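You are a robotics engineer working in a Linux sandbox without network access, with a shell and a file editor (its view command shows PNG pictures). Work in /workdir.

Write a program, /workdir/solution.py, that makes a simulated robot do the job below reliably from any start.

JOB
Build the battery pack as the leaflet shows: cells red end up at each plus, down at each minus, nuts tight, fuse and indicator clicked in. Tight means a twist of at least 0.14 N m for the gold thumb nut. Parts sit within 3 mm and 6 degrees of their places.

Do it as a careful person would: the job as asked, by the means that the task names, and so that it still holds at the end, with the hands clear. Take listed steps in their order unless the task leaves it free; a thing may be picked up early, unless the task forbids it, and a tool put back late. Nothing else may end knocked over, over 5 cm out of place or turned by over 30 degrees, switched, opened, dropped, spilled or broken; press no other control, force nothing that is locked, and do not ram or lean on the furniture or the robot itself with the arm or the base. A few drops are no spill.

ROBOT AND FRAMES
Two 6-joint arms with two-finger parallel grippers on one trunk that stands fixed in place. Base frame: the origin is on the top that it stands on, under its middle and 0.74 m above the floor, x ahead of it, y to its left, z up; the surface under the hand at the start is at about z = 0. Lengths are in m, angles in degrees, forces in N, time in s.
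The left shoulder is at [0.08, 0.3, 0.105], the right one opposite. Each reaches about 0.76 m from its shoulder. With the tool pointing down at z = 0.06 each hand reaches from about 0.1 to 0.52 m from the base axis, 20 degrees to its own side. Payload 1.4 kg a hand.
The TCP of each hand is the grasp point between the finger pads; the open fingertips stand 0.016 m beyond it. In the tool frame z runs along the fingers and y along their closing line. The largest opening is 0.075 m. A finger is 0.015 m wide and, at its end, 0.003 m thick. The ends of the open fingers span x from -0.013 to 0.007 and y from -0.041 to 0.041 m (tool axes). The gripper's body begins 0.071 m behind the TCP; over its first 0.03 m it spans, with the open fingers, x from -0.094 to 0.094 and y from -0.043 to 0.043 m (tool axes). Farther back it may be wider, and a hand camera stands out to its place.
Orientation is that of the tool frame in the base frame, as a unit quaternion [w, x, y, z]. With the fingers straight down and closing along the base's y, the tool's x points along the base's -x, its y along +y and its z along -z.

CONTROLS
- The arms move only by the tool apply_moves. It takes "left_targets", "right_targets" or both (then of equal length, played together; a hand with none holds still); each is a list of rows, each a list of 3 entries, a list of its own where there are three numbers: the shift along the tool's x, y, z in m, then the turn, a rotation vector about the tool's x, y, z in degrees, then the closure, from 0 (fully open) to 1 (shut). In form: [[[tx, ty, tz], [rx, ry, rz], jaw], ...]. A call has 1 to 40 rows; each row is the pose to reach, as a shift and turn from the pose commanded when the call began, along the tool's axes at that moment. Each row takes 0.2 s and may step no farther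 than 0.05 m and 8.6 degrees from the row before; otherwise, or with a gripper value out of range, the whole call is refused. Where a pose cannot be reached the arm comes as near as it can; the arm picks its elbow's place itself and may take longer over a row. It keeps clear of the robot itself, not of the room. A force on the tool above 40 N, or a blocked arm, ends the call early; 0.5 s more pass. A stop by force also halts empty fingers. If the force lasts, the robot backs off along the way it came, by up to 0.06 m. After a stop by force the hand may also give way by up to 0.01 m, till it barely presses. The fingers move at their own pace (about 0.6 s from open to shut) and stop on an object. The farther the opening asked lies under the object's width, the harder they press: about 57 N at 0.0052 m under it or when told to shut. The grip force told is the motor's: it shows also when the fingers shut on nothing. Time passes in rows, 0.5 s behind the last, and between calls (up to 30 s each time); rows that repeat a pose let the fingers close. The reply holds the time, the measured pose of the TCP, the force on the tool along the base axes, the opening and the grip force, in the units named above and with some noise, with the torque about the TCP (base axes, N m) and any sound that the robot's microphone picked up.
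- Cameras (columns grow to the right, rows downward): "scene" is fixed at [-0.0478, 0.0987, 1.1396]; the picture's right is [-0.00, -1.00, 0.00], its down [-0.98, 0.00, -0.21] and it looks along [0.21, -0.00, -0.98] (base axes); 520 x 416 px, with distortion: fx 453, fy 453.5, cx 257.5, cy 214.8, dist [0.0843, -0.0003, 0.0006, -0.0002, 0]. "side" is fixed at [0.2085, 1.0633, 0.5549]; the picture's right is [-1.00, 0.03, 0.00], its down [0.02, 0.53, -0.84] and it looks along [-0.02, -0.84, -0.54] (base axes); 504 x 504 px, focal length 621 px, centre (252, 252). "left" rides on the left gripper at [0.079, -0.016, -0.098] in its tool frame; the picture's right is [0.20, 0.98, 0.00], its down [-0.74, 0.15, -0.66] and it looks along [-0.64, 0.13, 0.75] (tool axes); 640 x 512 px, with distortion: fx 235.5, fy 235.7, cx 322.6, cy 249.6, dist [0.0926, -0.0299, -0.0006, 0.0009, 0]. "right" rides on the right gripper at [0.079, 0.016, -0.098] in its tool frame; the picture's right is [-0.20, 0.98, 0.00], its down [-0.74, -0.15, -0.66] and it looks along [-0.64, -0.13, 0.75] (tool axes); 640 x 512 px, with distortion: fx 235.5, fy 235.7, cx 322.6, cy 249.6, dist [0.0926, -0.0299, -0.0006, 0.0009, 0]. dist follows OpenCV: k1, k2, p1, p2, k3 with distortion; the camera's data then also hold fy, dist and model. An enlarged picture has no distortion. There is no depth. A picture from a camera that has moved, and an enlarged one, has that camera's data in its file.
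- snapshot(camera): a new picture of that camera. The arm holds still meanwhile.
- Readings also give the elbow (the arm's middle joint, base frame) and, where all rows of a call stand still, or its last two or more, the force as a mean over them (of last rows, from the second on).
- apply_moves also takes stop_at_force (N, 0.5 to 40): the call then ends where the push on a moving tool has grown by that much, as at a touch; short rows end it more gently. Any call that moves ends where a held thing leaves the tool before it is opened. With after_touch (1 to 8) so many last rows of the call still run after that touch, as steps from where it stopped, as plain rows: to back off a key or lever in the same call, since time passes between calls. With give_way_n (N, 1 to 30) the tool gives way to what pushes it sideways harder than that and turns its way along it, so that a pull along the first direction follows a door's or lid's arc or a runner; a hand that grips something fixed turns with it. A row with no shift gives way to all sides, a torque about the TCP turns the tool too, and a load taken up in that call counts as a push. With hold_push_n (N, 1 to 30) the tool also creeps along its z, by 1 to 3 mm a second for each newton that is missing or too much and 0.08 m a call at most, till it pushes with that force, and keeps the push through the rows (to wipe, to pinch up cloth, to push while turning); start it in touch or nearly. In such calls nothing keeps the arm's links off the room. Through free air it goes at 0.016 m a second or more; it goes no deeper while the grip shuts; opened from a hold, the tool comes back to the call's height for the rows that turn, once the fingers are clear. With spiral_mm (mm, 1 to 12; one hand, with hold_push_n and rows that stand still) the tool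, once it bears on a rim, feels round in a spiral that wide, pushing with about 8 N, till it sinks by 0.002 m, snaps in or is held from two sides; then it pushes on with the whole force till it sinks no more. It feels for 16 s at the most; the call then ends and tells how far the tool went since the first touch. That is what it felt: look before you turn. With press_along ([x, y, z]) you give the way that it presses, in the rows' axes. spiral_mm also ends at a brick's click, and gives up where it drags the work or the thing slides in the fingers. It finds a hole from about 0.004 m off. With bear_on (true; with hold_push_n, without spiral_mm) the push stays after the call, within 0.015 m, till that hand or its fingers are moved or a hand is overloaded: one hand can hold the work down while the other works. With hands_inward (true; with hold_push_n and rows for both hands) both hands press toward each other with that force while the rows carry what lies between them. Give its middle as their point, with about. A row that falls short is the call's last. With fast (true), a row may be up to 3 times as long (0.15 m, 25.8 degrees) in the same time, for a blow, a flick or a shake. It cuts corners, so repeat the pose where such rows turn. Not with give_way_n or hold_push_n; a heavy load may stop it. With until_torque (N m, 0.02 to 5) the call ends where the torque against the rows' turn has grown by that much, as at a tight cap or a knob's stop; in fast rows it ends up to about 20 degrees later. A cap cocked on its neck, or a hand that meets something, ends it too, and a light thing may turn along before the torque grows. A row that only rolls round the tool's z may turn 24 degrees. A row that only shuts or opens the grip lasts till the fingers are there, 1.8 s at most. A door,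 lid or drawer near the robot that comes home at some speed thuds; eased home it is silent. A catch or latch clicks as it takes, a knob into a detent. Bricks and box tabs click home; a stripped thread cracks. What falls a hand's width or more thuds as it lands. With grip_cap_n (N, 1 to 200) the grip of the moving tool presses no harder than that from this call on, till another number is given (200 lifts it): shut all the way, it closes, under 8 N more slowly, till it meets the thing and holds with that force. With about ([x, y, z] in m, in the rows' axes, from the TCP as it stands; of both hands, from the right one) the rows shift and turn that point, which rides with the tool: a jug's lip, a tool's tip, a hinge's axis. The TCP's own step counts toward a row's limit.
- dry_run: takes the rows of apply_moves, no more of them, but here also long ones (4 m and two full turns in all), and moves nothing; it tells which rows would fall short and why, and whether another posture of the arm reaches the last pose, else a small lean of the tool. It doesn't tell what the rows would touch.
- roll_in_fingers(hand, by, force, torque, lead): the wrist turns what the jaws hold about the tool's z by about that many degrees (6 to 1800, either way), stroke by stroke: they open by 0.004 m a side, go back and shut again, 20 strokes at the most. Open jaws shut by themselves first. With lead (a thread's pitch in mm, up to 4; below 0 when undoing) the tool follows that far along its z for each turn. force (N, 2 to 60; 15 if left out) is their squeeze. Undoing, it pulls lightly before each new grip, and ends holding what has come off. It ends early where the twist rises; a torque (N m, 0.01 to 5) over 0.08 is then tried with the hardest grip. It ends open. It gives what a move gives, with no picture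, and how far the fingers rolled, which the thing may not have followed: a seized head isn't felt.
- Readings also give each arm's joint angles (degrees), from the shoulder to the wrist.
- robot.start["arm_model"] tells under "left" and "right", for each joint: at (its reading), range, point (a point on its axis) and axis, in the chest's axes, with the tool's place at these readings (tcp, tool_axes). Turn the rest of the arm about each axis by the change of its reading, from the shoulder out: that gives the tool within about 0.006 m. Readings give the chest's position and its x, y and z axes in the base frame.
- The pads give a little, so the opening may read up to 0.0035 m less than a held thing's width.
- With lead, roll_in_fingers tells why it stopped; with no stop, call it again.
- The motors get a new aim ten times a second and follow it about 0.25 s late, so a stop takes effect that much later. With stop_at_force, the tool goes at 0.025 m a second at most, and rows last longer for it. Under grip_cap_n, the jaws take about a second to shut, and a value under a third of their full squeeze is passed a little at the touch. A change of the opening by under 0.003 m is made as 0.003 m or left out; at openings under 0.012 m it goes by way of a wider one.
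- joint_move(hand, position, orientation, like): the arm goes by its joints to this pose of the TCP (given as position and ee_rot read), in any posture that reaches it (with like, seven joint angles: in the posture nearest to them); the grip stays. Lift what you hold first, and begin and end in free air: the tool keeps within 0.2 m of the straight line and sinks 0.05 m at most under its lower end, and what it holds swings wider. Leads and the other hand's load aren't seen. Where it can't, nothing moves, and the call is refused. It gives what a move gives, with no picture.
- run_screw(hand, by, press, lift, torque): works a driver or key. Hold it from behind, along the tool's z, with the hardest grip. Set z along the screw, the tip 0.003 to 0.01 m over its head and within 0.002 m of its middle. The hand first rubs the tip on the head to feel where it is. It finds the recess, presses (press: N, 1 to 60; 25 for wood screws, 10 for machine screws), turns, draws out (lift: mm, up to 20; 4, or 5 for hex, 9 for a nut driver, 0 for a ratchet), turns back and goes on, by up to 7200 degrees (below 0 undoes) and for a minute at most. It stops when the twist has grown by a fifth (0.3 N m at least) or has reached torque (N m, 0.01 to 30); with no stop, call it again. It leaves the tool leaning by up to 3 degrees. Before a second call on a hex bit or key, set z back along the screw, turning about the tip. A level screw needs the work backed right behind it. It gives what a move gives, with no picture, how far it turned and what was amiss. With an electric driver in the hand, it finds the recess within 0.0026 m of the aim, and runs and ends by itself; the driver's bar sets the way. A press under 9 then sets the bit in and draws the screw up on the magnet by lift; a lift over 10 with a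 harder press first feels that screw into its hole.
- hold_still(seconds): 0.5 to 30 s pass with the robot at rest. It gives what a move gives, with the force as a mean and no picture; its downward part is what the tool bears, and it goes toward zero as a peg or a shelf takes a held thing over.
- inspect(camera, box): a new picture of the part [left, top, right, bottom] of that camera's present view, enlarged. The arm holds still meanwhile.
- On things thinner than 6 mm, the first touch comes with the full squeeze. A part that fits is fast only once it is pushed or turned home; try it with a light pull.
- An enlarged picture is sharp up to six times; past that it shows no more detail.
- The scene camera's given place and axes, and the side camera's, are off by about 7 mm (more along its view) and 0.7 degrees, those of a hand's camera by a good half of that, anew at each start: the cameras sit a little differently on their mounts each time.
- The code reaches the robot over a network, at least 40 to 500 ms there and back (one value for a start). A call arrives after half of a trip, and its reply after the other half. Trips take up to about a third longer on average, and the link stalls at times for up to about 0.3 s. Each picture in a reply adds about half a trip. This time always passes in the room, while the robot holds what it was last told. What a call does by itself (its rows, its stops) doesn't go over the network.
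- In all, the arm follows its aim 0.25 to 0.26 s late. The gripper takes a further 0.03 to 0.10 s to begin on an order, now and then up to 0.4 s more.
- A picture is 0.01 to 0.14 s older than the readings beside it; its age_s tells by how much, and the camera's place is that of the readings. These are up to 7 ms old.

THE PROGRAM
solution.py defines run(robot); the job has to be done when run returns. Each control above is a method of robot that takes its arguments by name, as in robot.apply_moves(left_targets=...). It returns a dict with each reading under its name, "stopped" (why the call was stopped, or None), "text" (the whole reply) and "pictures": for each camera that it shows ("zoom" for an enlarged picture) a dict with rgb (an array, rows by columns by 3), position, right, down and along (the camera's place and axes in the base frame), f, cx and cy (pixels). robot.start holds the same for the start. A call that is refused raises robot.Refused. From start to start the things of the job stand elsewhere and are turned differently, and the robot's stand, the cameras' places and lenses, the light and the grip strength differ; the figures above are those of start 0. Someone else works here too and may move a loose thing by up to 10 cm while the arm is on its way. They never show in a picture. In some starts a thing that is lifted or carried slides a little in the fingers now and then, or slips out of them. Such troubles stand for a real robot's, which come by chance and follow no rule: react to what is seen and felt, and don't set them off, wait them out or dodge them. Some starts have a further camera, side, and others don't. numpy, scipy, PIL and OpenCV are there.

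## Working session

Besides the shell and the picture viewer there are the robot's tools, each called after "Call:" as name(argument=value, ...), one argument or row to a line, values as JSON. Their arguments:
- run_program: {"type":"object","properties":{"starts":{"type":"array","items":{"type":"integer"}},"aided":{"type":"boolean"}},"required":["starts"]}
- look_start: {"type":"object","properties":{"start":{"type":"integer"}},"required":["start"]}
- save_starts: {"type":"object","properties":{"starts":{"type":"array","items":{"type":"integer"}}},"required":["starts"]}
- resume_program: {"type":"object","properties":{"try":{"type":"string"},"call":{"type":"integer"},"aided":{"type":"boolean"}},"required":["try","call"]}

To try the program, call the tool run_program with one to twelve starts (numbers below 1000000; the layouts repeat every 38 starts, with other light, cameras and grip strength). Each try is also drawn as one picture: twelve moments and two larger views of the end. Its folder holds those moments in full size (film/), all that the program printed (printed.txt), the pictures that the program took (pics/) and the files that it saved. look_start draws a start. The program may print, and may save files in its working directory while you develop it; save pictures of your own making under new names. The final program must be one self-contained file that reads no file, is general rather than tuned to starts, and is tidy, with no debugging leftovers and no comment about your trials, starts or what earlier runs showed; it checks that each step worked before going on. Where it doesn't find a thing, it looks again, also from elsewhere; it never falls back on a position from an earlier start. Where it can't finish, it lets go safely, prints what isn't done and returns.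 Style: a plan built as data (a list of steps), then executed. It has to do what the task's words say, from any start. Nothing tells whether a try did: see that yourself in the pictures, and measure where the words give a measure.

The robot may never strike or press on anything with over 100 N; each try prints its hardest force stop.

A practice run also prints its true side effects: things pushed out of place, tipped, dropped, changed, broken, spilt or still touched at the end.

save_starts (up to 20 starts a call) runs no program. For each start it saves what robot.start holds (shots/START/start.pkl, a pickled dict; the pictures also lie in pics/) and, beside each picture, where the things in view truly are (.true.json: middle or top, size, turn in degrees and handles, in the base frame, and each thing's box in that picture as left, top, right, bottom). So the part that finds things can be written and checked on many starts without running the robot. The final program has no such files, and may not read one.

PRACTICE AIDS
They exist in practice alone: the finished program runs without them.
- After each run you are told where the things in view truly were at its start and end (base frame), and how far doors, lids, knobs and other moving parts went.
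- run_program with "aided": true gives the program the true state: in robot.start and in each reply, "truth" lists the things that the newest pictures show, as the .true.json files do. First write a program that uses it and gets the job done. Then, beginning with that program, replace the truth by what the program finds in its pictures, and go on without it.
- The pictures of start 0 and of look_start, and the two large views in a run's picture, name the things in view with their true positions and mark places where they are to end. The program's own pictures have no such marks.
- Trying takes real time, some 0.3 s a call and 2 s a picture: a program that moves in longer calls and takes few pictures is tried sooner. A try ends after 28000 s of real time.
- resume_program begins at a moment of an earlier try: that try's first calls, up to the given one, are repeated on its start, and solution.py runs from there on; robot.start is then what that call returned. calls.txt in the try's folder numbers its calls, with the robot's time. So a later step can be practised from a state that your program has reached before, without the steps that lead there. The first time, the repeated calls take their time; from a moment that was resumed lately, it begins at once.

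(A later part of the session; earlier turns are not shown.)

Call:
run_program(
  starts=[25,31,47,3,30,23,16,17,21,40,58,19],
)

```text
start 25: the program crashed; ended at 186 s after 151 calls; force stops 0; side effects: none; picture: runs/051_start25/film.png
truly, at the start (base frame, m): pack base middle [0.293, 0.027, 0.046], turned -97.0 degrees; lithium cell middle [0.319, -0.143, 0.037], turned -104.0 degrees; lithium cell middle [0.307, -0.193, 0.037], turned -104.0 degrees; lithium cell middle [0.295, -0.244, 0.037], turned -104.0 degrees; lithium cell middle [0.372, -0.155, 0.037], turned -104.0 degrees; lithium cell middle [0.359, -0.206, 0.037], turned -104.0 degrees; lithium cell middle [0.347, -0.256, 0.037], turned -104.0 degrees; spacer frame middle [0.349, 0.3, 0.02], turned -105.0 degrees; contact bridge middle [0.417, 0.282, 0.021], turned -105.0 degrees; gold thumb nut middle [0.125, 0.044, 0.007], turned -71.0 degrees; gold thumb nut middle [0.123, -0.105, 0.007], turned 152.0 degrees; plug-in fuse middle [0.136, 0.301, 0.005], turned -74.0 degrees; charge indicator middle [0.191, 0.163, 0.008], turned -157.0 degrees; frame rest middle [0.383, 0.291, 0.008], turned -105.0 degrees; cell block middle [0.333, -0.199, 0.008], turned -104.0 degrees; fuse holder middle [0.255, 0.275, 0.005], turned -90.0 degrees
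truly, at the end (base frame, m): pack base middle [0.293, 0.027, 0.046], turned -97.0 degrees; lithium cell middle [0.3, 0.085, 0.041], turned -66.0 degrees; lithium cell middle [0.307, -0.193, 0.037], turned -104.0 degrees; lithium cell middle [0.295, -0.244, 0.037], turned -104.0 degrees; lithium cell middle [0.286, -0.03, 0.041], turned -66.0 degrees; lithium cell middle [0.359, -0.206, 0.037], turned -104.0 degrees; lithium cell middle [0.347, -0.256, 0.037], turned -104.0 degrees; spacer frame middle [0.349, 0.3, 0.02], turned -105.0 degrees; contact bridge middle [0.293, 0.026, 0.078], turned -97.0 degrees; gold thumb nut middle [0.125, 0.044, 0.007], turned -71.0 degrees; gold thumb nut middle [0.123, -0.105, 0.007], turned 152.0 degrees; plug-in fuse middle [0.136, 0.301, 0.005], turned -74.0 degrees; charge indicator middle [0.191, 0.163, 0.008], turned -157.0 degrees; keypad board middle [0.29, -0.585, 0.027], turned -90.0 degrees; fuse holder middle [0.255, 0.275, 0.005], turned -90.0 degrees; plate rest middle [0.33, -0.585, 0.009], turned -90.0 degrees
not done: fuse clicked in; indicator clicked in
Traceback (most recent call last):
  File "solution.py", line 2993, in run
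    try: _run(robot)
         ~~~~^^^^^^^
  File "solution.py", line 2867, in run
    job.carry_out(steps[0])
    ~~~~~~~~~~~~~^^^^^^^^^^
  File "solution.py", line 2988, in carry_out
    _carry(s,step)
    ~~~~~~^^^^^^^^
  File "solution.py", line 2845, in carry_out
    return getattr(self, step.action)(step)
           ~~~~~~~~~~~~~~~~~~~~~~~~~~^^^^^^
  File "solution.py", line 2814, in click_in
    seating = self.bring_in(step)
  File "solution.py", line 2768, in bring_in
    hold, thing = self.hands.fetch(things, self.bench.all_of(step.on)[0].pose @ step.seat, step.clear, step.firm)
                  ~~~~~~~~~~~~~~~~^^^^^^^^^^^^^^^^^^^^^^^^^^^^^^^^^^^^^^^^^^^^^^^^^^^^^^^^^^^^^^^^^^^^^^^^^^^^^^^
  File "solution.py", line 2219, in fetch
    holds, thing = self.first_chain(things, seat, lift, firm)
                   ~~~~~~~~~~~~~~~~^^^^^^^^^^^^^^^^^^^^^^^^^^
  File "solution.py", line 2235, in first_chain
    return Planner(self.bench, thing).chain(seat, lift, firm), thing
           ~~~~~~~~~~~~~~~~~~~~~~~~~~~~~~~~^^^^^^^^^^^^^^^^^^
  File "solution.py", line 2950, in chain
    t=time.time(); c=_chain(s,*a); log('  plan',s.kind.name,s.thing.pose[:3,3]*1000,_name(c[0])+''.join(('~' if g.in_air else '_')+_name(t) for g,t in zip(c[1:-1:2],c[2::2])),'%.1f %.0fs'%(s.total,time.time()-t)); return c
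                                                                                    ~~~~~^^^^^^
  File "solution.py", line 2947, in _name
    T=h.grip.T; return '%s%s%+d@%d'%(h.arm.side[0].upper(),'f'*(h.grip.width<.01),round(math.degrees(math.atan2(-T[0,2]-T[1,2],-T[2,2]))),(T@[0,0,.012,1])[0 if h.grip.width==.03 else 2]*1000)
                                                           ~~~^^~~~~~~~~~~~~~~~~~
TypeError: can't multiply sequence by non-int of type 'numpy.bool'

start 31: the program crashed; ended at 263 s after 220 calls; force stops 0; side effects: none; picture: runs/051_start31/film.png
truly, at the start (base frame, m): pack base middle [0.181, 0.008, 0.046], turned -50.0 degrees; lithium cell middle [0.278, -0.162, 0.037], turned -110.0 degrees; lithium cell middle [0.26, -0.211, 0.037], turned -110.0 degrees; lithium cell middle [0.242, -0.26, 0.037], turned -110.0 degrees; lithium cell middle [0.328, -0.181, 0.037], turned -110.0 degrees; lithium cell middle [0.31, -0.23, 0.037], turned -110.0 degrees; lithium cell middle [0.299, -0.353, 0.033], turned -72.0 degrees; spacer frame middle [0.226, 0.261, 0.02], turned -89.0 degrees; contact bridge middle [0.296, 0.262, 0.021], turned -89.0 degrees; gold thumb nut middle [0.171, -0.154, 0.007], turned -72.0 degrees; gold thumb nut middle [0.094, -0.175, 0.007], turned -120.0 degrees; plug-in fuse middle [0.14, 0.357, 0.005], turned -51.0 degrees; charge indicator middle [0.114, 0.157, 0.008], turned -173.0 degrees; cell block middle [0.285, -0.221, 0.008], turned -110.0 degrees; frame rest middle [0.261, 0.261, 0.008], turned -89.0 degrees; leaflet middle [0.5, 0.064, 0.133], turned -90.0 degrees
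truly, at the end (base frame, m): pack base middle [0.181, 0.008, 0.046], turned -50.0 degrees; lithium cell middle [0.144, 0.052, 0.041], turned -11.0 degrees; lithium cell middle [0.26, -0.211, 0.037], turned -110.0 degrees; lithium cell middle [0.242, -0.26, 0.037], turned -110.0 degrees; lithium cell middle [0.328, -0.181, 0.037], turned -110.0 degrees; lithium cell middle [0.31, -0.23, 0.037], turned -110.0 degrees; lithium cell middle [0.217, -0.036, 0.041], turned 59.0 degrees; spacer frame middle [0.226, 0.261, 0.02], turned -89.0 degrees; contact bridge middle [0.18, 0.008, 0.078], turned -50.0 degrees; gold thumb nut middle [0.171, -0.154, 0.007], turned -72.0 degrees; gold thumb nut middle [0.094, -0.175, 0.007], turned -120.0 degrees; plug-in fuse middle [0.14, 0.357, 0.005], turned -51.0 degrees; charge indicator middle [0.114, 0.157, 0.008], turned -173.0 degrees; keypad board middle [0.19, -0.635, 0.027], turned -90.0 degrees; fuse holder middle [0.155, 0.225, 0.005], turned -90.0 degrees; frame rest middle [0.261, 0.261, 0.008], turned -89.0 degrees
fuse clicked in: the fuse is not where it was
not done: fuse clicked in; indicator clicked in
Traceback (most recent call last):
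  File "solution.py", line 2993, in run
    try: _run(robot)
         ~~~~^^^^^^^
  File "solution.py", line 2867, in run
    job.carry_out(steps[0])
    ~~~~~~~~~~~~~^^^^^^^^^^
  File "solution.py", line 2988, in carry_out
    _carry(s,step)
    ~~~~~~^^^^^^^^
  File "solution.py", line 2845, in carry_out
    return getattr(self, step.action)(step)
           ~~~~~~~~~~~~~~~~~~~~~~~~~~^^^^^^
  File "solution.py", line 2814, in click_in
    seating = self.bring_in(step)
  File "solution.py", line 2768, in bring_in
    hold, thing = self.hands.fetch(things, self.bench.all_of(step.on)[0].pose @ step.seat, step.clear, step.firm)
                  ~~~~~~~~~~~~~~~~^^^^^^^^^^^^^^^^^^^^^^^^^^^^^^^^^^^^^^^^^^^^^^^^^^^^^^^^^^^^^^^^^^^^^^^^^^^^^^^
  File "solution.py", line 2219, in fetch
    holds, thing = self.first_chain(things, seat, lift, firm)
                   ~~~~~~~~~~~~~~~~^^^^^^^^^^^^^^^^^^^^^^^^^^
  File "solution.py", line 2235, in first_chain
    return Planner(self.bench, thing).chain(seat, lift, firm), thing
           ~~~~~~~~~~~~~~~~~~~~~~~~~~~~~~~~^^^^^^^^^^^^^^^^^^
  File "solution.py", line 2950, in chain
    t=time.time(); c=_chain(s,*a); log('  plan',s.kind.name,s.thing.pose[:3,3]*1000,_name(c[0])+''.join(('~' if g.in_air else '_')+_name(t) for g,t in zip(c[1:-1:2],c[2::2])),'%.1f %.0fs'%(s.total,time.time()-t)); return c
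                                                                                    ~~~~~^^^^^^
  File "solution.py", line 2947, in _name
    T=h.grip.T; return '%s%s%+d@%d'%(h.arm.side[0].upper(),'f'*(h.grip.width<.01),round(math.degrees(math.atan2(-T[0,2]-T[1,2],-T[2,2]))),(T@[0,0,.012,1])[0 if h.grip.width==.03 else 2]*1000)
                                                           ~~~^^~~~~~~~~~~~~~~~~~
TypeError: can't multiply sequence by non-int of type 'numpy.bool'

start 47: the program crashed; ended at 258 s after 289 calls; force stops 0; side effects: none; picture: runs/051_start47/film.png
truly, at the start (base frame, m): pack base middle [0.307, 0.094, 0.046], turned 136.0 degrees; lithium cell middle [0.281, -0.108, 0.037], turned -83.0 degrees; lithium cell middle [0.287, -0.16, 0.037], turned -83.0 degrees; lithium cell middle [0.293, -0.212, 0.037], turned -83.0 degrees; lithium cell middle [0.334, -0.102, 0.037], turned -83.0 degrees; lithium cell middle [0.341, -0.154, 0.037], turned -83.0 degrees; lithium cell middle [0.347, -0.205, 0.037], turned -83.0 degrees; spacer frame middle [0.305, 0.302, 0.02], turned -94.0 degrees; contact bridge middle [0.375, 0.297, 0.021], turned -94.0 degrees; gold thumb nut middle [0.089, -0.016, 0.007], turned -58.0 degrees; gold thumb nut middle [0.049, -0.131, 0.007], turned -80.0 degrees; plug-in fuse middle [0.071, 0.43, 0.005], turned 46.0 degrees; charge indicator middle [0.166, 0.225, 0.008], turned -73.0 degrees; frame rest middle [0.34, 0.3, 0.008], turned -94.0 degrees; cell block middle [0.314, -0.157, 0.008], turned -83.0 degrees; fuse holder middle [0.205, 0.325, 0.005], turned -90.0 degrees
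truly, at the end (base frame, m): pack base middle [0.307, 0.094, 0.046], turned 136.0 degrees; lithium cell middle [0.266, 0.133, 0.041], turned -67.0 degrees; lithium cell middle [0.287, -0.16, 0.037], turned -83.0 degrees; lithium cell middle [0.293, -0.212, 0.037], turned -83.0 degrees; lithium cell middle [0.349, 0.054, 0.041], turned -67.0 degrees; lithium cell middle [0.341, -0.154, 0.037], turned -83.0 degrees; lithium cell middle [0.347, -0.205, 0.037], turned -83.0 degrees; spacer frame middle [0.305, 0.302, 0.02], turned -94.0 degrees; contact bridge middle [0.307, 0.093, 0.078], turned 136.0 degrees; gold thumb nut middle [0.089, -0.016, 0.007], turned -58.0 degrees; gold thumb nut middle [0.049, -0.131, 0.007], turned -80.0 degrees; plug-in fuse middle [0.071, 0.43, 0.005], turned 46.0 degrees; charge indicator middle [0.166, 0.225, 0.008], turned -73.0 degrees; keypad board middle [0.24, -0.535, 0.027], turned -90.0 degrees; fuse holder middle [0.205, 0.325, 0.005], turned -90.0 degrees; plate rest middle [0.28, -0.535, 0.009], turned -90.0 degrees
not done: fuse clicked in; indicator clicked in
Traceback (most recent call last):
  File "solution.py", line 2993, in run
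    try: _run(robot)
         ~~~~^^^^^^^
  File "solution.py", line 2867, in run
    job.carry_out(steps[0])
    ~~~~~~~~~~~~~^^^^^^^^^^
  File "solution.py", line 2988, in carry_out
    _carry(s,step)
    ~~~~~~^^^^^^^^
  File "solution.py", line 2845, in carry_out
    return getattr(self, step.action)(step)
           ~~~~~~~~~~~~~~~~~~~~~~~~~~^^^^^^
  File "solution.py", line 2814, in click_in
    seating = self.bring_in(step)
  File "solution.py", line 2768, in bring_in
    hold, thing = self.hands.fetch(things, self.bench.all_of(step.on)[0].pose @ step.seat, step.clear, step.firm)
                  ~~~~~~~~~~~~~~~~^^^^^^^^^^^^^^^^^^^^^^^^^^^^^^^^^^^^^^^^^^^^^^^^^^^^^^^^^^^^^^^^^^^^^^^^^^^^^^^
  File "solution.py", line 2219, in fetch
    holds, thing = self.first_chain(things, seat, lift, firm)
                   ~~~~~~~~~~~~~~~~^^^^^^^^^^^^^^^^^^^^^^^^^^
  File "solution.py", line 2235, in first_chain
    return Planner(self.bench, thing).chain(seat, lift, firm), thing
           ~~~~~~~~~~~~~~~~~~~~~~~~~~~~~~~~^^^^^^^^^^^^^^^^^^
  File "solution.py", line 2950, in chain
    t=time.time(); c=_chain(s,*a); log('  plan',s.kind.name,s.thing.pose[:3,3]*1000,_name(c[0])+''.join(('~' if g.in_air else '_')+_name(t) for g,t in zip(c[1:-1:2],c[2::2])),'%.1f %.0fs'%(s.total,time.time()-t)); return c
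                                                                                    ~~~~~^^^^^^
  File "solution.py", line 2947, in _name
    T=h.grip.T; return '%s%s%+d@%d'%(h.arm.side[0].upper(),'f'*(h.grip.width<.01),round(math.degrees(math.atan2(-T[0,2]-T[1,2],-T[2,2]))),(T@[0,0,.012,1])[0 if h.grip.width==.03 else 2]*1000)
                                                           ~~~^^~~~~~~~~~~~~~~~~~
TypeError: can't multiply sequence by non-int of type 'numpy.bool'

start 3: the program ran to its end; ended at 666 s after 467 calls; force stops 0; side effects: none; picture: runs/051_start3/film.png
truly, at the start (base frame, m): pack base middle [0.301, 0.452, 0.046], turned -28.0 degrees; lithium cell middle [0.316, 0.317, 0.037], turned -79.0 degrees; lithium cell middle [0.327, 0.266, 0.037], turned -79.0 degrees; lithium cell middle [0.337, 0.215, 0.037], turned -79.0 degrees; lithium cell middle [0.369, 0.327, 0.037], turned -79.0 degrees; lithium cell middle [0.379, 0.276, 0.037], turned -79.0 degrees; lithium cell middle [0.39, 0.225, 0.037], turned -79.0 degrees; spacer frame middle [0.316, 0.742, 0.02], turned -84.0 degrees; contact bridge middle [0.386, 0.75, 0.021], turned -84.0 degrees; gold thumb nut middle [0.224, 0.33, 0.007], turned -104.0 degrees; gold thumb nut middle [0.226, 0.126, 0.007], turned 67.0 degrees; plug-in fuse middle [0.138, 0.683, 0.005], turned 108.0 degrees; charge indicator middle [0.1, 0.603, 0.008], turned -108.0 degrees; cell block middle [0.353, 0.271, 0.008], turned -79.0 degrees; switch plate middle [0.37, -0.185, 0.021], turned -90.0 degrees; plate rest middle [0.33, -0.185, 0.009], turned -90.0 degrees
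truly, at the end (base frame, m): pack base middle [0.301, 0.452, 0.046], turned -28.0 degrees; lithium cell middle [0.251, 0.479, 0.041], turned -62.0 degrees; lithium cell middle [0.327, 0.266, 0.037], turned -79.0 degrees; lithium cell middle [0.337, 0.215, 0.037], turned -79.0 degrees; lithium cell middle [0.352, 0.425, 0.041], turned 58.0 degrees; lithium cell middle [0.379, 0.276, 0.037], turned -79.0 degrees; lithium cell middle [0.39, 0.225, 0.037], turned -79.0 degrees; spacer frame middle [0.316, 0.742, 0.02], turned -84.0 degrees; contact bridge middle [0.301, 0.453, 0.078], turned -28.0 degrees; gold thumb nut middle [0.224, 0.33, 0.007], turned -104.0 degrees; gold thumb nut middle [0.226, 0.126, 0.007], turned 67.0 degrees; plug-in fuse middle [0.269, 0.47, 0.088], turned 152.0 degrees; charge indicator middle [0.327, 0.439, 0.087], turned -27.0 degrees; keypad case middle [0.33, -0.43, 0.011], turned -90.0 degrees; fuse holder middle [0.255, 0.675, 0.005], turned -90.0 degrees; cell block middle [0.353, 0.271, 0.008], turned -79.0 degrees
bridge on the cells: the bridge is not where it was
bridge on the cells: the bridge is not where it was
bridge on the cells: the bridge is not where it was
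bridge on the cells: the bridge is not where it was
bridge on the cells: the bridge is not where it was
indicator clicked in: the indicator has not clicked in
END calls 467 t 666.3 real 931

start 30: the program ran to its end; ended at 692 s after 421 calls; force stops 0; side effects: none; picture: runs/051_start30/film.png
truly, at the start (base frame, m): pack base middle [0.33, 0.632, 0.046], turned 3.0 degrees; lithium cell middle [0.419, 0.388, 0.033], turned -126.0 degrees; lithium cell middle [0.374, 0.281, 0.037], turned -86.0 degrees; lithium cell middle [0.378, 0.229, 0.037], turned -86.0 degrees; lithium cell middle [0.425, 0.337, 0.037], turned -86.0 degrees; lithium cell middle [0.428, 0.285, 0.037], turned -86.0 degrees; lithium cell middle [0.432, 0.233, 0.037], turned -86.0 degrees; spacer frame middle [0.341, 0.84, 0.02], turned -84.0 degrees; contact bridge middle [0.411, 0.848, 0.021], turned -84.0 degrees; gold thumb nut middle [0.19, 0.394, 0.007], turned -175.0 degrees; gold thumb nut middle [0.364, 0.399, 0.007], turned -101.0 degrees; plug-in fuse middle [0.195, 0.811, 0.005], turned -81.0 degrees; charge indicator middle [0.125, 0.622, 0.008], turned 131.0 degrees; cell block middle [0.401, 0.283, 0.008], turned -86.0 degrees; keypad case middle [0.33, -0.33, 0.011], turned -90.0 degrees; leaflet middle [0.594, -0.33, 0.133], turned -90.0 degrees
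truly, at the end (base frame, m): pack base middle [0.33, 0.632, 0.046], turned 3.0 degrees; lithium cell middle [0.273, 0.628, 0.041], turned -123.0 degrees; lithium cell middle [0.374, 0.281, 0.037], turned -86.0 degrees; lithium cell middle [0.378, 0.229, 0.037], turned -86.0 degrees; lithium cell middle [0.388, 0.635, 0.041], turned -67.0 degrees; lithium cell middle [0.428, 0.285, 0.037], turned -86.0 degrees; lithium cell middle [0.432, 0.233, 0.037], turned -86.0 degrees; spacer frame middle [0.341, 0.84, 0.02], turned -84.0 degrees; contact bridge middle [0.33, 0.632, 0.078], turned 3.0 degrees; gold thumb nut middle [0.19, 0.394, 0.007], turned -175.0 degrees; gold thumb nut middle [0.364, 0.399, 0.007], turned -101.0 degrees; plug-in fuse middle [0.294, 0.63, 0.088], turned -177.0 degrees; charge indicator middle [0.36, 0.634, 0.087], turned 3.0 degrees; keypad case middle [0.33, -0.33, 0.011], turned -90.0 degrees; switch holder middle [0.395, -0.565, 0.005], turned -90.0 degrees; cell block middle [0.401, 0.283, 0.008], turned -86.0 degrees
fuse clicked in: the base is not where it was
indicator clicked in: the indicator has not clicked in
END calls 421 t 691.9 real 836

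start 23: the program crashed; ended at 222 s after 150 calls; force stops 0; side effects: none; picture: runs/051_start23/film.png
truly, at the start (base frame, m): pack base middle [0.355, -0.024, 0.046], turned -109.0 degrees; lithium cell middle [0.361, -0.271, 0.037], turned -76.0 degrees; lithium cell middle [0.373, -0.321, 0.037], turned -76.0 degrees; lithium cell middle [0.385, -0.372, 0.037], turned -76.0 degrees; lithium cell middle [0.413, -0.258, 0.037], turned -76.0 degrees; lithium cell middle [0.425, -0.309, 0.037], turned -76.0 degrees; lithium cell middle [0.437, -0.359, 0.037], turned -76.0 degrees; spacer frame middle [0.362, 0.232, 0.02], turned -76.0 degrees; contact bridge middle [0.429, 0.249, 0.021], turned -76.0 degrees; gold thumb nut middle [0.201, -0.222, 0.007], turned 104.0 degrees; gold thumb nut middle [0.223, -0.304, 0.007], turned -74.0 degrees; plug-in fuse middle [0.101, 0.172, 0.005], turned 175.0 degrees; charge indicator middle [0.251, -0.072, 0.008], turned -92.0 degrees; cell block middle [0.399, -0.315, 0.008], turned -76.0 degrees; frame rest middle [0.395, 0.241, 0.008], turned -76.0 degrees; fuse holder middle [0.255, 0.175, 0.005], turned -90.0 degrees
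truly, at the end (base frame, m): pack base middle [0.355, -0.024, 0.046], turned -109.0 degrees; lithium cell middle [0.336, -0.079, 0.041], turned -21.0 degrees; lithium cell middle [0.373, -0.321, 0.037], turned -76.0 degrees; lithium cell middle [0.385, -0.372, 0.037], turned -76.0 degrees; lithium cell middle [0.374, 0.03, 0.041], turned -21.0 degrees; lithium cell middle [0.425, -0.309, 0.037], turned -76.0 degrees; lithium cell middle [0.437, -0.359, 0.037], turned -76.0 degrees; spacer frame middle [0.362, 0.232, 0.02], turned -76.0 degrees; contact bridge middle [0.355, -0.025, 0.078], turned -109.0 degrees; gold thumb nut middle [0.201, -0.222, 0.007], turned 104.0 degrees; gold thumb nut middle [0.223, -0.304, 0.007], turned -74.0 degrees; plug-in fuse middle [0.101, 0.172, 0.005], turned 175.0 degrees; charge indicator middle [0.251, -0.072, 0.008], turned -92.0 degrees; fuse holder middle [0.255, 0.175, 0.005], turned -90.0 degrees; signal generator middle [0.325, 0.675, 0.048], turned -90.0 degrees; keypad board middle [0.29, -0.685, 0.027], turned -90.0 degrees
not done: fuse clicked in; indicator clicked in
Traceback (most recent call last):
  File "solution.py", line 2993, in run
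    try: _run(robot)
         ~~~~^^^^^^^
  File "solution.py", line 2867, in run
    job.carry_out(steps[0])
    ~~~~~~~~~~~~~^^^^^^^^^^
  File "solution.py", line 2988, in carry_out
    _carry(s,step)
    ~~~~~~^^^^^^^^
  File "solution.py", line 2845, in carry_out
    return getattr(self, step.action)(step)
           ~~~~~~~~~~~~~~~~~~~~~~~~~~^^^^^^
  File "solution.py", line 2814, in click_in
    seating = self.bring_in(step)
  File "solution.py", line 2768, in bring_in
    hold, thing = self.hands.fetch(things, self.bench.all_of(step.on)[0].pose @ step.seat, step.clear, step.firm)
                  ~~~~~~~~~~~~~~~~^^^^^^^^^^^^^^^^^^^^^^^^^^^^^^^^^^^^^^^^^^^^^^^^^^^^^^^^^^^^^^^^^^^^^^^^^^^^^^^
  File "solution.py", line 2219, in fetch
    holds, thing = self.first_chain(things, seat, lift, firm)
                   ~~~~~~~~~~~~~~~~^^^^^^^^^^^^^^^^^^^^^^^^^^
  File "solution.py", line 2235, in first_chain
    return Planner(self.bench, thing).chain(seat, lift, firm), thing
           ~~~~~~~~~~~~~~~~~~~~~~~~~~~~~~~~^^^^^^^^^^^^^^^^^^
  File "solution.py", line 2950, in chain
    t=time.time(); c=_chain(s,*a); log('  plan',s.kind.name,s.thing.pose[:3,3]*1000,_name(c[0])+''.join(('~' if g.in_air else '_')+_name(t) for g,t in zip(c[1:-1:2],c[2::2])),'%.1f %.0fs'%(s.total,time.time()-t)); return c
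                                                                                    ~~~~~^^^^^^
  File "solution.py", line 2947, in _name
    T=h.grip.T; return '%s%s%+d@%d'%(h.arm.side[0].upper(),'f'*(h.grip.width<.01),round(math.degrees(math.atan2(-T[0,2]-T[1,2],-T[2,2]))),(T@[0,0,.012,1])[0 if h.grip.width==.03 else 2]*1000)
                                                           ~~~^^~~~~~~~~~~~~~~~~~
TypeError: can't multiply sequence by non-int of type 'numpy.bool'

start 16: the program ran to its end; ended at 503 s after 321 calls; force stops 0; side effects: none; picture: runs/051_start16/film.png
truly, at the start (base frame, m): pack base middle [0.258, 0.107, 0.046], turned -161.0 degrees; lithium cell middle [0.307, -0.034, 0.037], turned -73.0 degrees; lithium cell middle [0.322, -0.084, 0.037], turned -73.0 degrees; lithium cell middle [0.337, -0.134, 0.037], turned -73.0 degrees; lithium cell middle [0.359, -0.019, 0.037], turned -73.0 degrees; lithium cell middle [0.374, -0.069, 0.037], turned -73.0 degrees; lithium cell middle [0.389, -0.118, 0.037], turned -73.0 degrees; spacer frame middle [0.342, 0.345, 0.02], turned -80.0 degrees; contact bridge middle [0.411, 0.358, 0.021], turned -80.0 degrees; gold thumb nut middle [0.12, 0.026, 0.007], turned -173.0 degrees; gold thumb nut middle [0.112, -0.08, 0.007], turned -41.0 degrees; plug-in fuse middle [0.16, 0.341, 0.005], turned 138.0 degrees; charge indicator middle [0.273, 0.218, 0.008], turned 113.0 degrees; frame rest middle [0.377, 0.352, 0.008], turned -80.0 degrees; fuse holder middle [0.255, 0.375, 0.005], turned -90.0 degrees; leaflet middle [0.593, 0.216, 0.133], turned -90.0 degrees
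truly, at the end (base frame, m): pack base middle [0.258, 0.107, 0.046], turned -161.0 degrees; lithium cell middle [0.312, 0.125, 0.041], turned 126.0 degrees; lithium cell middle [0.322, -0.084, 0.037], turned -73.0 degrees; lithium cell middle [0.337, -0.134, 0.037], turned -73.0 degrees; lithium cell middle [0.203, 0.088, 0.041], turned -159.0 degrees; lithium cell middle [0.374, -0.069, 0.037], turned -73.0 degrees; lithium cell middle [0.389, -0.118, 0.037], turned -73.0 degrees; spacer frame middle [0.342, 0.345, 0.02], turned -80.0 degrees; contact bridge middle [0.258, 0.107, 0.078], turned -161.0 degrees; gold thumb nut middle [0.12, 0.026, 0.007], turned -173.0 degrees; gold thumb nut middle [0.112, -0.08, 0.007], turned -41.0 degrees; plug-in fuse middle [0.291, 0.118, 0.088], turned 19.0 degrees; charge indicator middle [0.229, 0.097, 0.087], turned -161.0 degrees; fuse holder middle [0.257, 0.373, 0.005], turned -89.0 degrees; keypad board middle [0.29, -0.485, 0.027], turned -90.0 degrees; plate rest middle [0.33, -0.485, 0.009], turned -90.0 degrees
END calls 321 t 503.1 real 673

start 17: the program ran to its end; ended at 353 s after 275 calls; force stops 0; side effects: none; picture: runs/051_start17/film.png
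truly, at the start (base frame, m): pack base middle [0.368, 0.165, 0.046], turned -86.0 degrees; lithium cell middle [0.317, 0.013, 0.033], turned 9.0 degrees; lithium cell middle [0.388, -0.107, 0.037], turned -72.0 degrees; lithium cell middle [0.404, -0.157, 0.037], turned -72.0 degrees; lithium cell middle [0.424, -0.041, 0.037], turned -72.0 degrees; lithium cell middle [0.439, -0.091, 0.037], turned -72.0 degrees; lithium cell middle [0.455, -0.14, 0.037], turned -72.0 degrees; spacer frame middle [0.312, 0.405, 0.02], turned -96.0 degrees; contact bridge middle [0.382, 0.398, 0.021], turned -96.0 degrees; gold thumb nut middle [0.251, -0.013, 0.007], turned -86.0 degrees; gold thumb nut middle [0.174, 0.003, 0.007], turned 63.0 degrees; plug-in fuse middle [0.151, 0.376, 0.005], turned 40.0 degrees; charge indicator middle [0.287, 0.18, 0.008], turned 32.0 degrees; frame rest middle [0.347, 0.402, 0.008], turned -96.0 degrees; fuse holder middle [0.255, 0.375, 0.005], turned -90.0 degrees; switch plate middle [0.37, -0.485, 0.021], turned -90.0 degrees
truly, at the end (base frame, m): pack base middle [0.368, 0.165, 0.046], turned -86.0 degrees; lithium cell middle [0.363, 0.223, 0.041], turned -91.0 degrees; lithium cell middle [0.388, -0.107, 0.037], turned -72.0 degrees; lithium cell middle [0.404, -0.157, 0.037], turned -72.0 degrees; lithium cell middle [0.372, 0.108, 0.041], turned -68.0 degrees; lithium cell middle [0.439, -0.091, 0.037], turned -72.0 degrees; lithium cell middle [0.455, -0.14, 0.037], turned -72.0 degrees; spacer frame middle [0.312, 0.405, 0.02], turned -96.0 degrees; contact bridge middle [0.368, 0.166, 0.078], turned -86.0 degrees; gold thumb nut middle [0.251, -0.013, 0.007], turned -86.0 degrees; gold thumb nut middle [0.174, 0.003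, 0.007], turned 63.0 degrees; plug-in fuse middle [0.365, 0.202, 0.088], turned 94.0 degrees; charge indicator middle [0.37, 0.136, 0.087], turned -86.0 degrees; fuse holder middle [0.255, 0.375, 0.005], turned -90.0 degrees; keypad board middle [0.29, -0.485, 0.027], turned -90.0 degrees; plate rest middle [0.33, -0.485, 0.009], turned -90.0 degrees
END calls 275 t 352.6 real 610

start 21: the program crashed; ended at 253 s after 177 calls; force stops 0; side effects: none; picture: runs/051_start21/film.png
truly, at the start (base frame, m): pack base middle [0.27, 0.081, 0.046], turned 102.0 degrees; lithium cell middle [0.361, -0.103, 0.037], turned -125.0 degrees; lithium cell middle [0.331, -0.145, 0.037], turned -125.0 degrees; lithium cell middle [0.302, -0.188, 0.037], turned -125.0 degrees; lithium cell middle [0.405, -0.134, 0.037], turned -125.0 degrees; lithium cell middle [0.376, -0.176, 0.037], turned -125.0 degrees; lithium cell middle [0.346, -0.219, 0.037], turned -125.0 degrees; spacer frame middle [0.367, 0.175, 0.02], turned -89.0 degrees; contact bridge middle [0.437, 0.176, 0.021], turned -89.0 degrees; gold thumb nut middle [0.117, -0.049, 0.007], turned 140.0 degrees; gold thumb nut middle [0.122, -0.177, 0.007], turned 178.0 degrees; plug-in fuse middle [0.158, 0.32, 0.005], turned -180.0 degrees; charge indicator middle [0.103, 0.136, 0.008], turned -52.0 degrees; frame rest middle [0.402, 0.175, 0.008], turned -89.0 degrees; fuse holder middle [0.255, 0.275, 0.005], turned -90.0 degrees; cell block middle [0.353, -0.161, 0.008], turned -125.0 degrees
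truly, at the end (base frame, m): pack base middle [0.27, 0.081, 0.046], turned 102.0 degrees; lithium cell middle [0.282, 0.025, 0.041], turned -83.0 degrees; lithium cell middle [0.259, 0.138, 0.041], turned -68.0 degrees; lithium cell middle [0.302, -0.188, 0.037], turned -125.0 degrees; lithium cell middle [0.405, -0.134, 0.037], turned -125.0 degrees; lithium cell middle [0.376, -0.176, 0.037], turned -125.0 degrees; lithium cell middle [0.346, -0.219, 0.037], turned -125.0 degrees; spacer frame middle [0.367, 0.175, 0.02], turned -89.0 degrees; contact bridge middle [0.27, 0.081, 0.078], turned 102.0 degrees; gold thumb nut middle [0.117, -0.049, 0.007], turned 140.0 degrees; gold thumb nut middle [0.122, -0.177, 0.007], turned 178.0 degrees; plug-in fuse middle [0.158, 0.32, 0.005], turned -180.0 degrees; charge indicator middle [0.103, 0.136, 0.008], turned -52.0 degrees; fuse holder middle [0.255, 0.275, 0.005], turned -90.0 degrees; keypad board middle [0.29, -0.585, 0.027], turned -90.0 degrees; plate rest middle [0.33, -0.585, 0.009], turned -90.0 degrees
not done: fuse clicked in; indicator clicked in
Traceback (most recent call last):
  File "solution.py", line 2993, in run
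    try: _run(robot)
         ~~~~^^^^^^^
  File "solution.py", line 2867, in run
    job.carry_out(steps[0])
    ~~~~~~~~~~~~~^^^^^^^^^^
  File "solution.py", line 2988, in carry_out
    _carry(s,step)
    ~~~~~~^^^^^^^^
  File "solution.py", line 2845, in carry_out
    return getattr(self, step.action)(step)
           ~~~~~~~~~~~~~~~~~~~~~~~~~~^^^^^^
  File "solution.py", line 2814, in click_in
    seating = self.bring_in(step)
  File "solution.py", line 2768, in bring_in
    hold, thing = self.hands.fetch(things, self.bench.all_of(step.on)[0].pose @ step.seat, step.clear, step.firm)
                  ~~~~~~~~~~~~~~~~^^^^^^^^^^^^^^^^^^^^^^^^^^^^^^^^^^^^^^^^^^^^^^^^^^^^^^^^^^^^^^^^^^^^^^^^^^^^^^^
  File "solution.py", line 2219, in fetch
    holds, thing = self.first_chain(things, seat, lift, firm)
                   ~~~~~~~~~~~~~~~~^^^^^^^^^^^^^^^^^^^^^^^^^^
  File "solution.py", line 2235, in first_chain
    return Planner(self.bench, thing).chain(seat, lift, firm), thing
           ~~~~~~~~~~~~~~~~~~~~~~~~~~~~~~~~^^^^^^^^^^^^^^^^^^
  File "solution.py", line 2950, in chain
    t=time.time(); c=_chain(s,*a); log('  plan',s.kind.name,s.thing.pose[:3,3]*1000,_name(c[0])+''.join(('~' if g.in_air else '_')+_name(t) for g,t in zip(c[1:-1:2],c[2::2])),'%.1f %.0fs'%(s.total,time.time()-t)); return c
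                                                                                    ~~~~~^^^^^^
  File "solution.py", line 2947, in _name
    T=h.grip.T; return '%s%s%+d@%d'%(h.arm.side[0].upper(),'f'*(h.grip.width<.01),round(math.degrees(math.atan2(-T[0,2]-T[1,2],-T[2,2]))),(T@[0,0,.012,1])[0 if h.grip.width==.03 else 2]*1000)
                                                           ~~~^^~~~~~~~~~~~~~~~~~
TypeError: can't multiply sequence by non-int of type 'numpy.bool'

start 40: the program ran to its end; ended at 353 s after 305 calls; force stops 0; side effects: none; picture: runs/051_start40/film.png
truly, at the start (base frame, m): pack base middle [0.356, 0.07, 0.046], turned 4.0 degrees; lithium cell middle [0.268, -0.072, 0.033], turned 95.0 degrees; lithium cell middle [0.347, -0.167, 0.037], turned -75.0 degrees; lithium cell middle [0.361, -0.217, 0.037], turned -75.0 degrees; lithium cell middle [0.386, -0.103, 0.037], turned -75.0 degrees; lithium cell middle [0.399, -0.153, 0.037], turned -75.0 degrees; lithium cell middle [0.413, -0.203, 0.037], turned -75.0 degrees; spacer frame middle [0.353, 0.265, 0.02], turned -98.0 degrees; contact bridge middle [0.422, 0.256, 0.021], turned -98.0 degrees; gold thumb nut middle [0.261, -0.224, 0.007], turned -92.0 degrees; gold thumb nut middle [0.123, -0.186, 0.007], turned 115.0 degrees; plug-in fuse middle [0.203, 0.304, 0.005], turned -86.0 degrees; charge indicator middle [0.159, 0.135, 0.008], turned 114.0 degrees; frame rest middle [0.388, 0.26, 0.008], turned -98.0 degrees; cell block middle [0.373, -0.16, 0.008], turned -75.0 degrees; fuse holder middle [0.255, 0.225, 0.005], turned -90.0 degrees
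truly, at the end (base frame, m): pack base middle [0.356, 0.07, 0.046], turned 4.0 degrees; lithium cell middle [0.299, 0.067, 0.041], turned 144.0 degrees; lithium cell middle [0.347, -0.167, 0.037], turned -75.0 degrees; lithium cell middle [0.361, -0.217, 0.037], turned -75.0 degrees; lithium cell middle [0.413, 0.074, 0.041], turned -41.0 degrees; lithium cell middle [0.399, -0.153, 0.037], turned -75.0 degrees; lithium cell middle [0.413, -0.203, 0.037], turned -75.0 degrees; spacer frame middle [0.353, 0.265, 0.02], turned -98.0 degrees; contact bridge middle [0.356, 0.071, 0.078], turned 4.0 degrees; gold thumb nut middle [0.261, -0.224, 0.007], turned -92.0 degrees; gold thumb nut middle [0.123, -0.186, 0.007], turned 115.0 degrees; plug-in fuse middle [0.32, 0.068, 0.088], turned -176.0 degrees; charge indicator middle [0.386, 0.073, 0.087], turned 4.0 degrees; keypad board middle [0.29, -0.635, 0.027], turned -90.0 degrees; fuse holder middle [0.255, 0.225, 0.005], turned -90.0 degrees; plate rest middle [0.33, -0.635, 0.009], turned -90.0 degrees
fuse clicked in: the fuse lies a little elsewhere
END calls 305 t 353.0 real 498

start 58: the program ran to its end; ended at 427 s after 291 calls; force stops 0; side effects: none; picture: runs/051_start58/film.png
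truly, at the start (base frame, m): pack base middle [0.294, 0.045, 0.046], turned -170.0 degrees; lithium cell middle [0.259, -0.032, 0.033], turned -165.0 degrees; lithium cell middle [0.329, -0.197, 0.037], turned -102.0 degrees; lithium cell middle [0.318, -0.248, 0.037], turned -102.0 degrees; lithium cell middle [0.28, -0.093, 0.033], turned 33.0 degrees; lithium cell middle [0.381, -0.209, 0.037], turned -102.0 degrees; lithium cell middle [0.37, -0.26, 0.037], turned -102.0 degrees; spacer frame middle [0.364, 0.348, 0.02], turned -108.0 degrees; contact bridge middle [0.431, 0.326, 0.021], turned -108.0 degrees; gold thumb nut middle [0.34, -0.073, 0.007], turned 133.0 degrees; gold thumb nut middle [0.27, -0.249, 0.007], turned -85.0 degrees; plug-in fuse middle [0.213, 0.265, 0.005], turned -111.0 degrees; charge indicator middle [0.336, 0.16, 0.008], turned -14.0 degrees; frame rest middle [0.397, 0.337, 0.008], turned -108.0 degrees; cell block middle [0.355, -0.203, 0.008], turned -102.0 degrees; fuse holder middle [0.255, 0.275, 0.005], turned -90.0 degrees
truly, at the end (base frame, m): pack base middle [0.294, 0.045, 0.046], turned -170.0 degrees; lithium cell middle [0.351, 0.056, 0.041], turned -96.0 degrees; lithium cell middle [0.329, -0.197, 0.037], turned -102.0 degrees; lithium cell middle [0.318, -0.248, 0.037], turned -102.0 degrees; lithium cell middle [0.237, 0.036, 0.041], turned 12.0 degrees; lithium cell middle [0.381, -0.209, 0.037], turned -102.0 degrees; lithium cell middle [0.37, -0.26, 0.037], turned -102.0 degrees; spacer frame middle [0.364, 0.348, 0.02], turned -108.0 degrees; contact bridge middle [0.294, 0.046, 0.078], turned -170.0 degrees; gold thumb nut middle [0.34, -0.073, 0.007], turned 133.0 degrees; gold thumb nut middle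 [0.27, -0.249, 0.007], turned -85.0 degrees; plug-in fuse middle [0.33, 0.052, 0.088], turned 10.0 degrees; charge indicator middle [0.265, 0.041, 0.087], turned -170.0 degrees; keypad board middle [0.29, -0.585, 0.027], turned -90.0 degrees; fuse holder middle [0.255, 0.275, 0.005], turned -90.0 degrees; plate rest middle [0.33, -0.585, 0.009], turned -90.0 degrees
END calls 291 t 426.6 real 523

start 19: the program ran to its end; ended at 416 s after 296 calls; force stops 0; side effects: none; picture: runs/051_start19/film.png
truly, at the start (base frame, m): pack base middle [0.215, -0.005, 0.046], turned -87.0 degrees; lithium cell middle [0.231, -0.208, 0.037], turned -78.0 degrees; lithium cell middle [0.242, -0.259, 0.037], turned -78.0 degrees; lithium cell middle [0.253, -0.31, 0.037], turned -78.0 degrees; lithium cell middle [0.284, -0.197, 0.037], turned -78.0 degrees; lithium cell middle [0.295, -0.248, 0.037], turned -78.0 degrees; lithium cell middle [0.306, -0.299, 0.037], turned -78.0 degrees; spacer frame middle [0.263, 0.263, 0.02], turned -92.0 degrees; contact bridge middle [0.333, 0.261, 0.021], turned -92.0 degrees; gold thumb nut middle [0.078, -0.05, 0.007], turned -93.0 degrees; gold thumb nut middle [0.064, -0.175, 0.007], turned 36.0 degrees; plug-in fuse middle [0.074, 0.142, 0.015], turned -55.0 degrees; charge indicator middle [0.145, 0.217, 0.008], turned -99.0 degrees; frame rest middle [0.298, 0.262, 0.008], turned -92.0 degrees; cell block middle [0.268, -0.253, 0.008], turned -78.0 degrees; leaflet middle [0.562, -0.047, 0.133], turned -84.0 degrees
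truly, at the end (base frame, m): pack base middle [0.215, -0.005, 0.046], turned -87.0 degrees; lithium cell middle [0.212, 0.052, 0.041], turned -149.0 degrees; lithium cell middle [0.242, -0.259, 0.037], turned -78.0 degrees; lithium cell middle [0.253, -0.31, 0.037], turned -78.0 degrees; lithium cell middle [0.218, -0.063, 0.041], turned -45.0 degrees; lithium cell middle [0.295, -0.248, 0.037], turned -78.0 degrees; lithium cell middle [0.306, -0.299, 0.037], turned -78.0 degrees; spacer frame middle [0.263, 0.263, 0.02], turned -92.0 degrees; contact bridge middle [0.215, -0.005, 0.078], turned -87.0 degrees; gold thumb nut middle [0.078, -0.05, 0.007], turned -93.0 degrees; gold thumb nut middle [0.064, -0.175, 0.007], turned 36.0 degrees; plug-in fuse middle [0.213, 0.031, 0.088], turned -87.0 degrees; charge indicator middle [0.217, -0.035, 0.087], turned -87.0 degrees; cell block middle [0.268, -0.253, 0.008], turned -78.0 degrees; keypad board middle [0.24, -0.635, 0.027], turned -90.0 degrees; frame rest middle [0.298, 0.262, 0.008], turned -92.0 degrees
END calls 296 t 415.4 real 558
```

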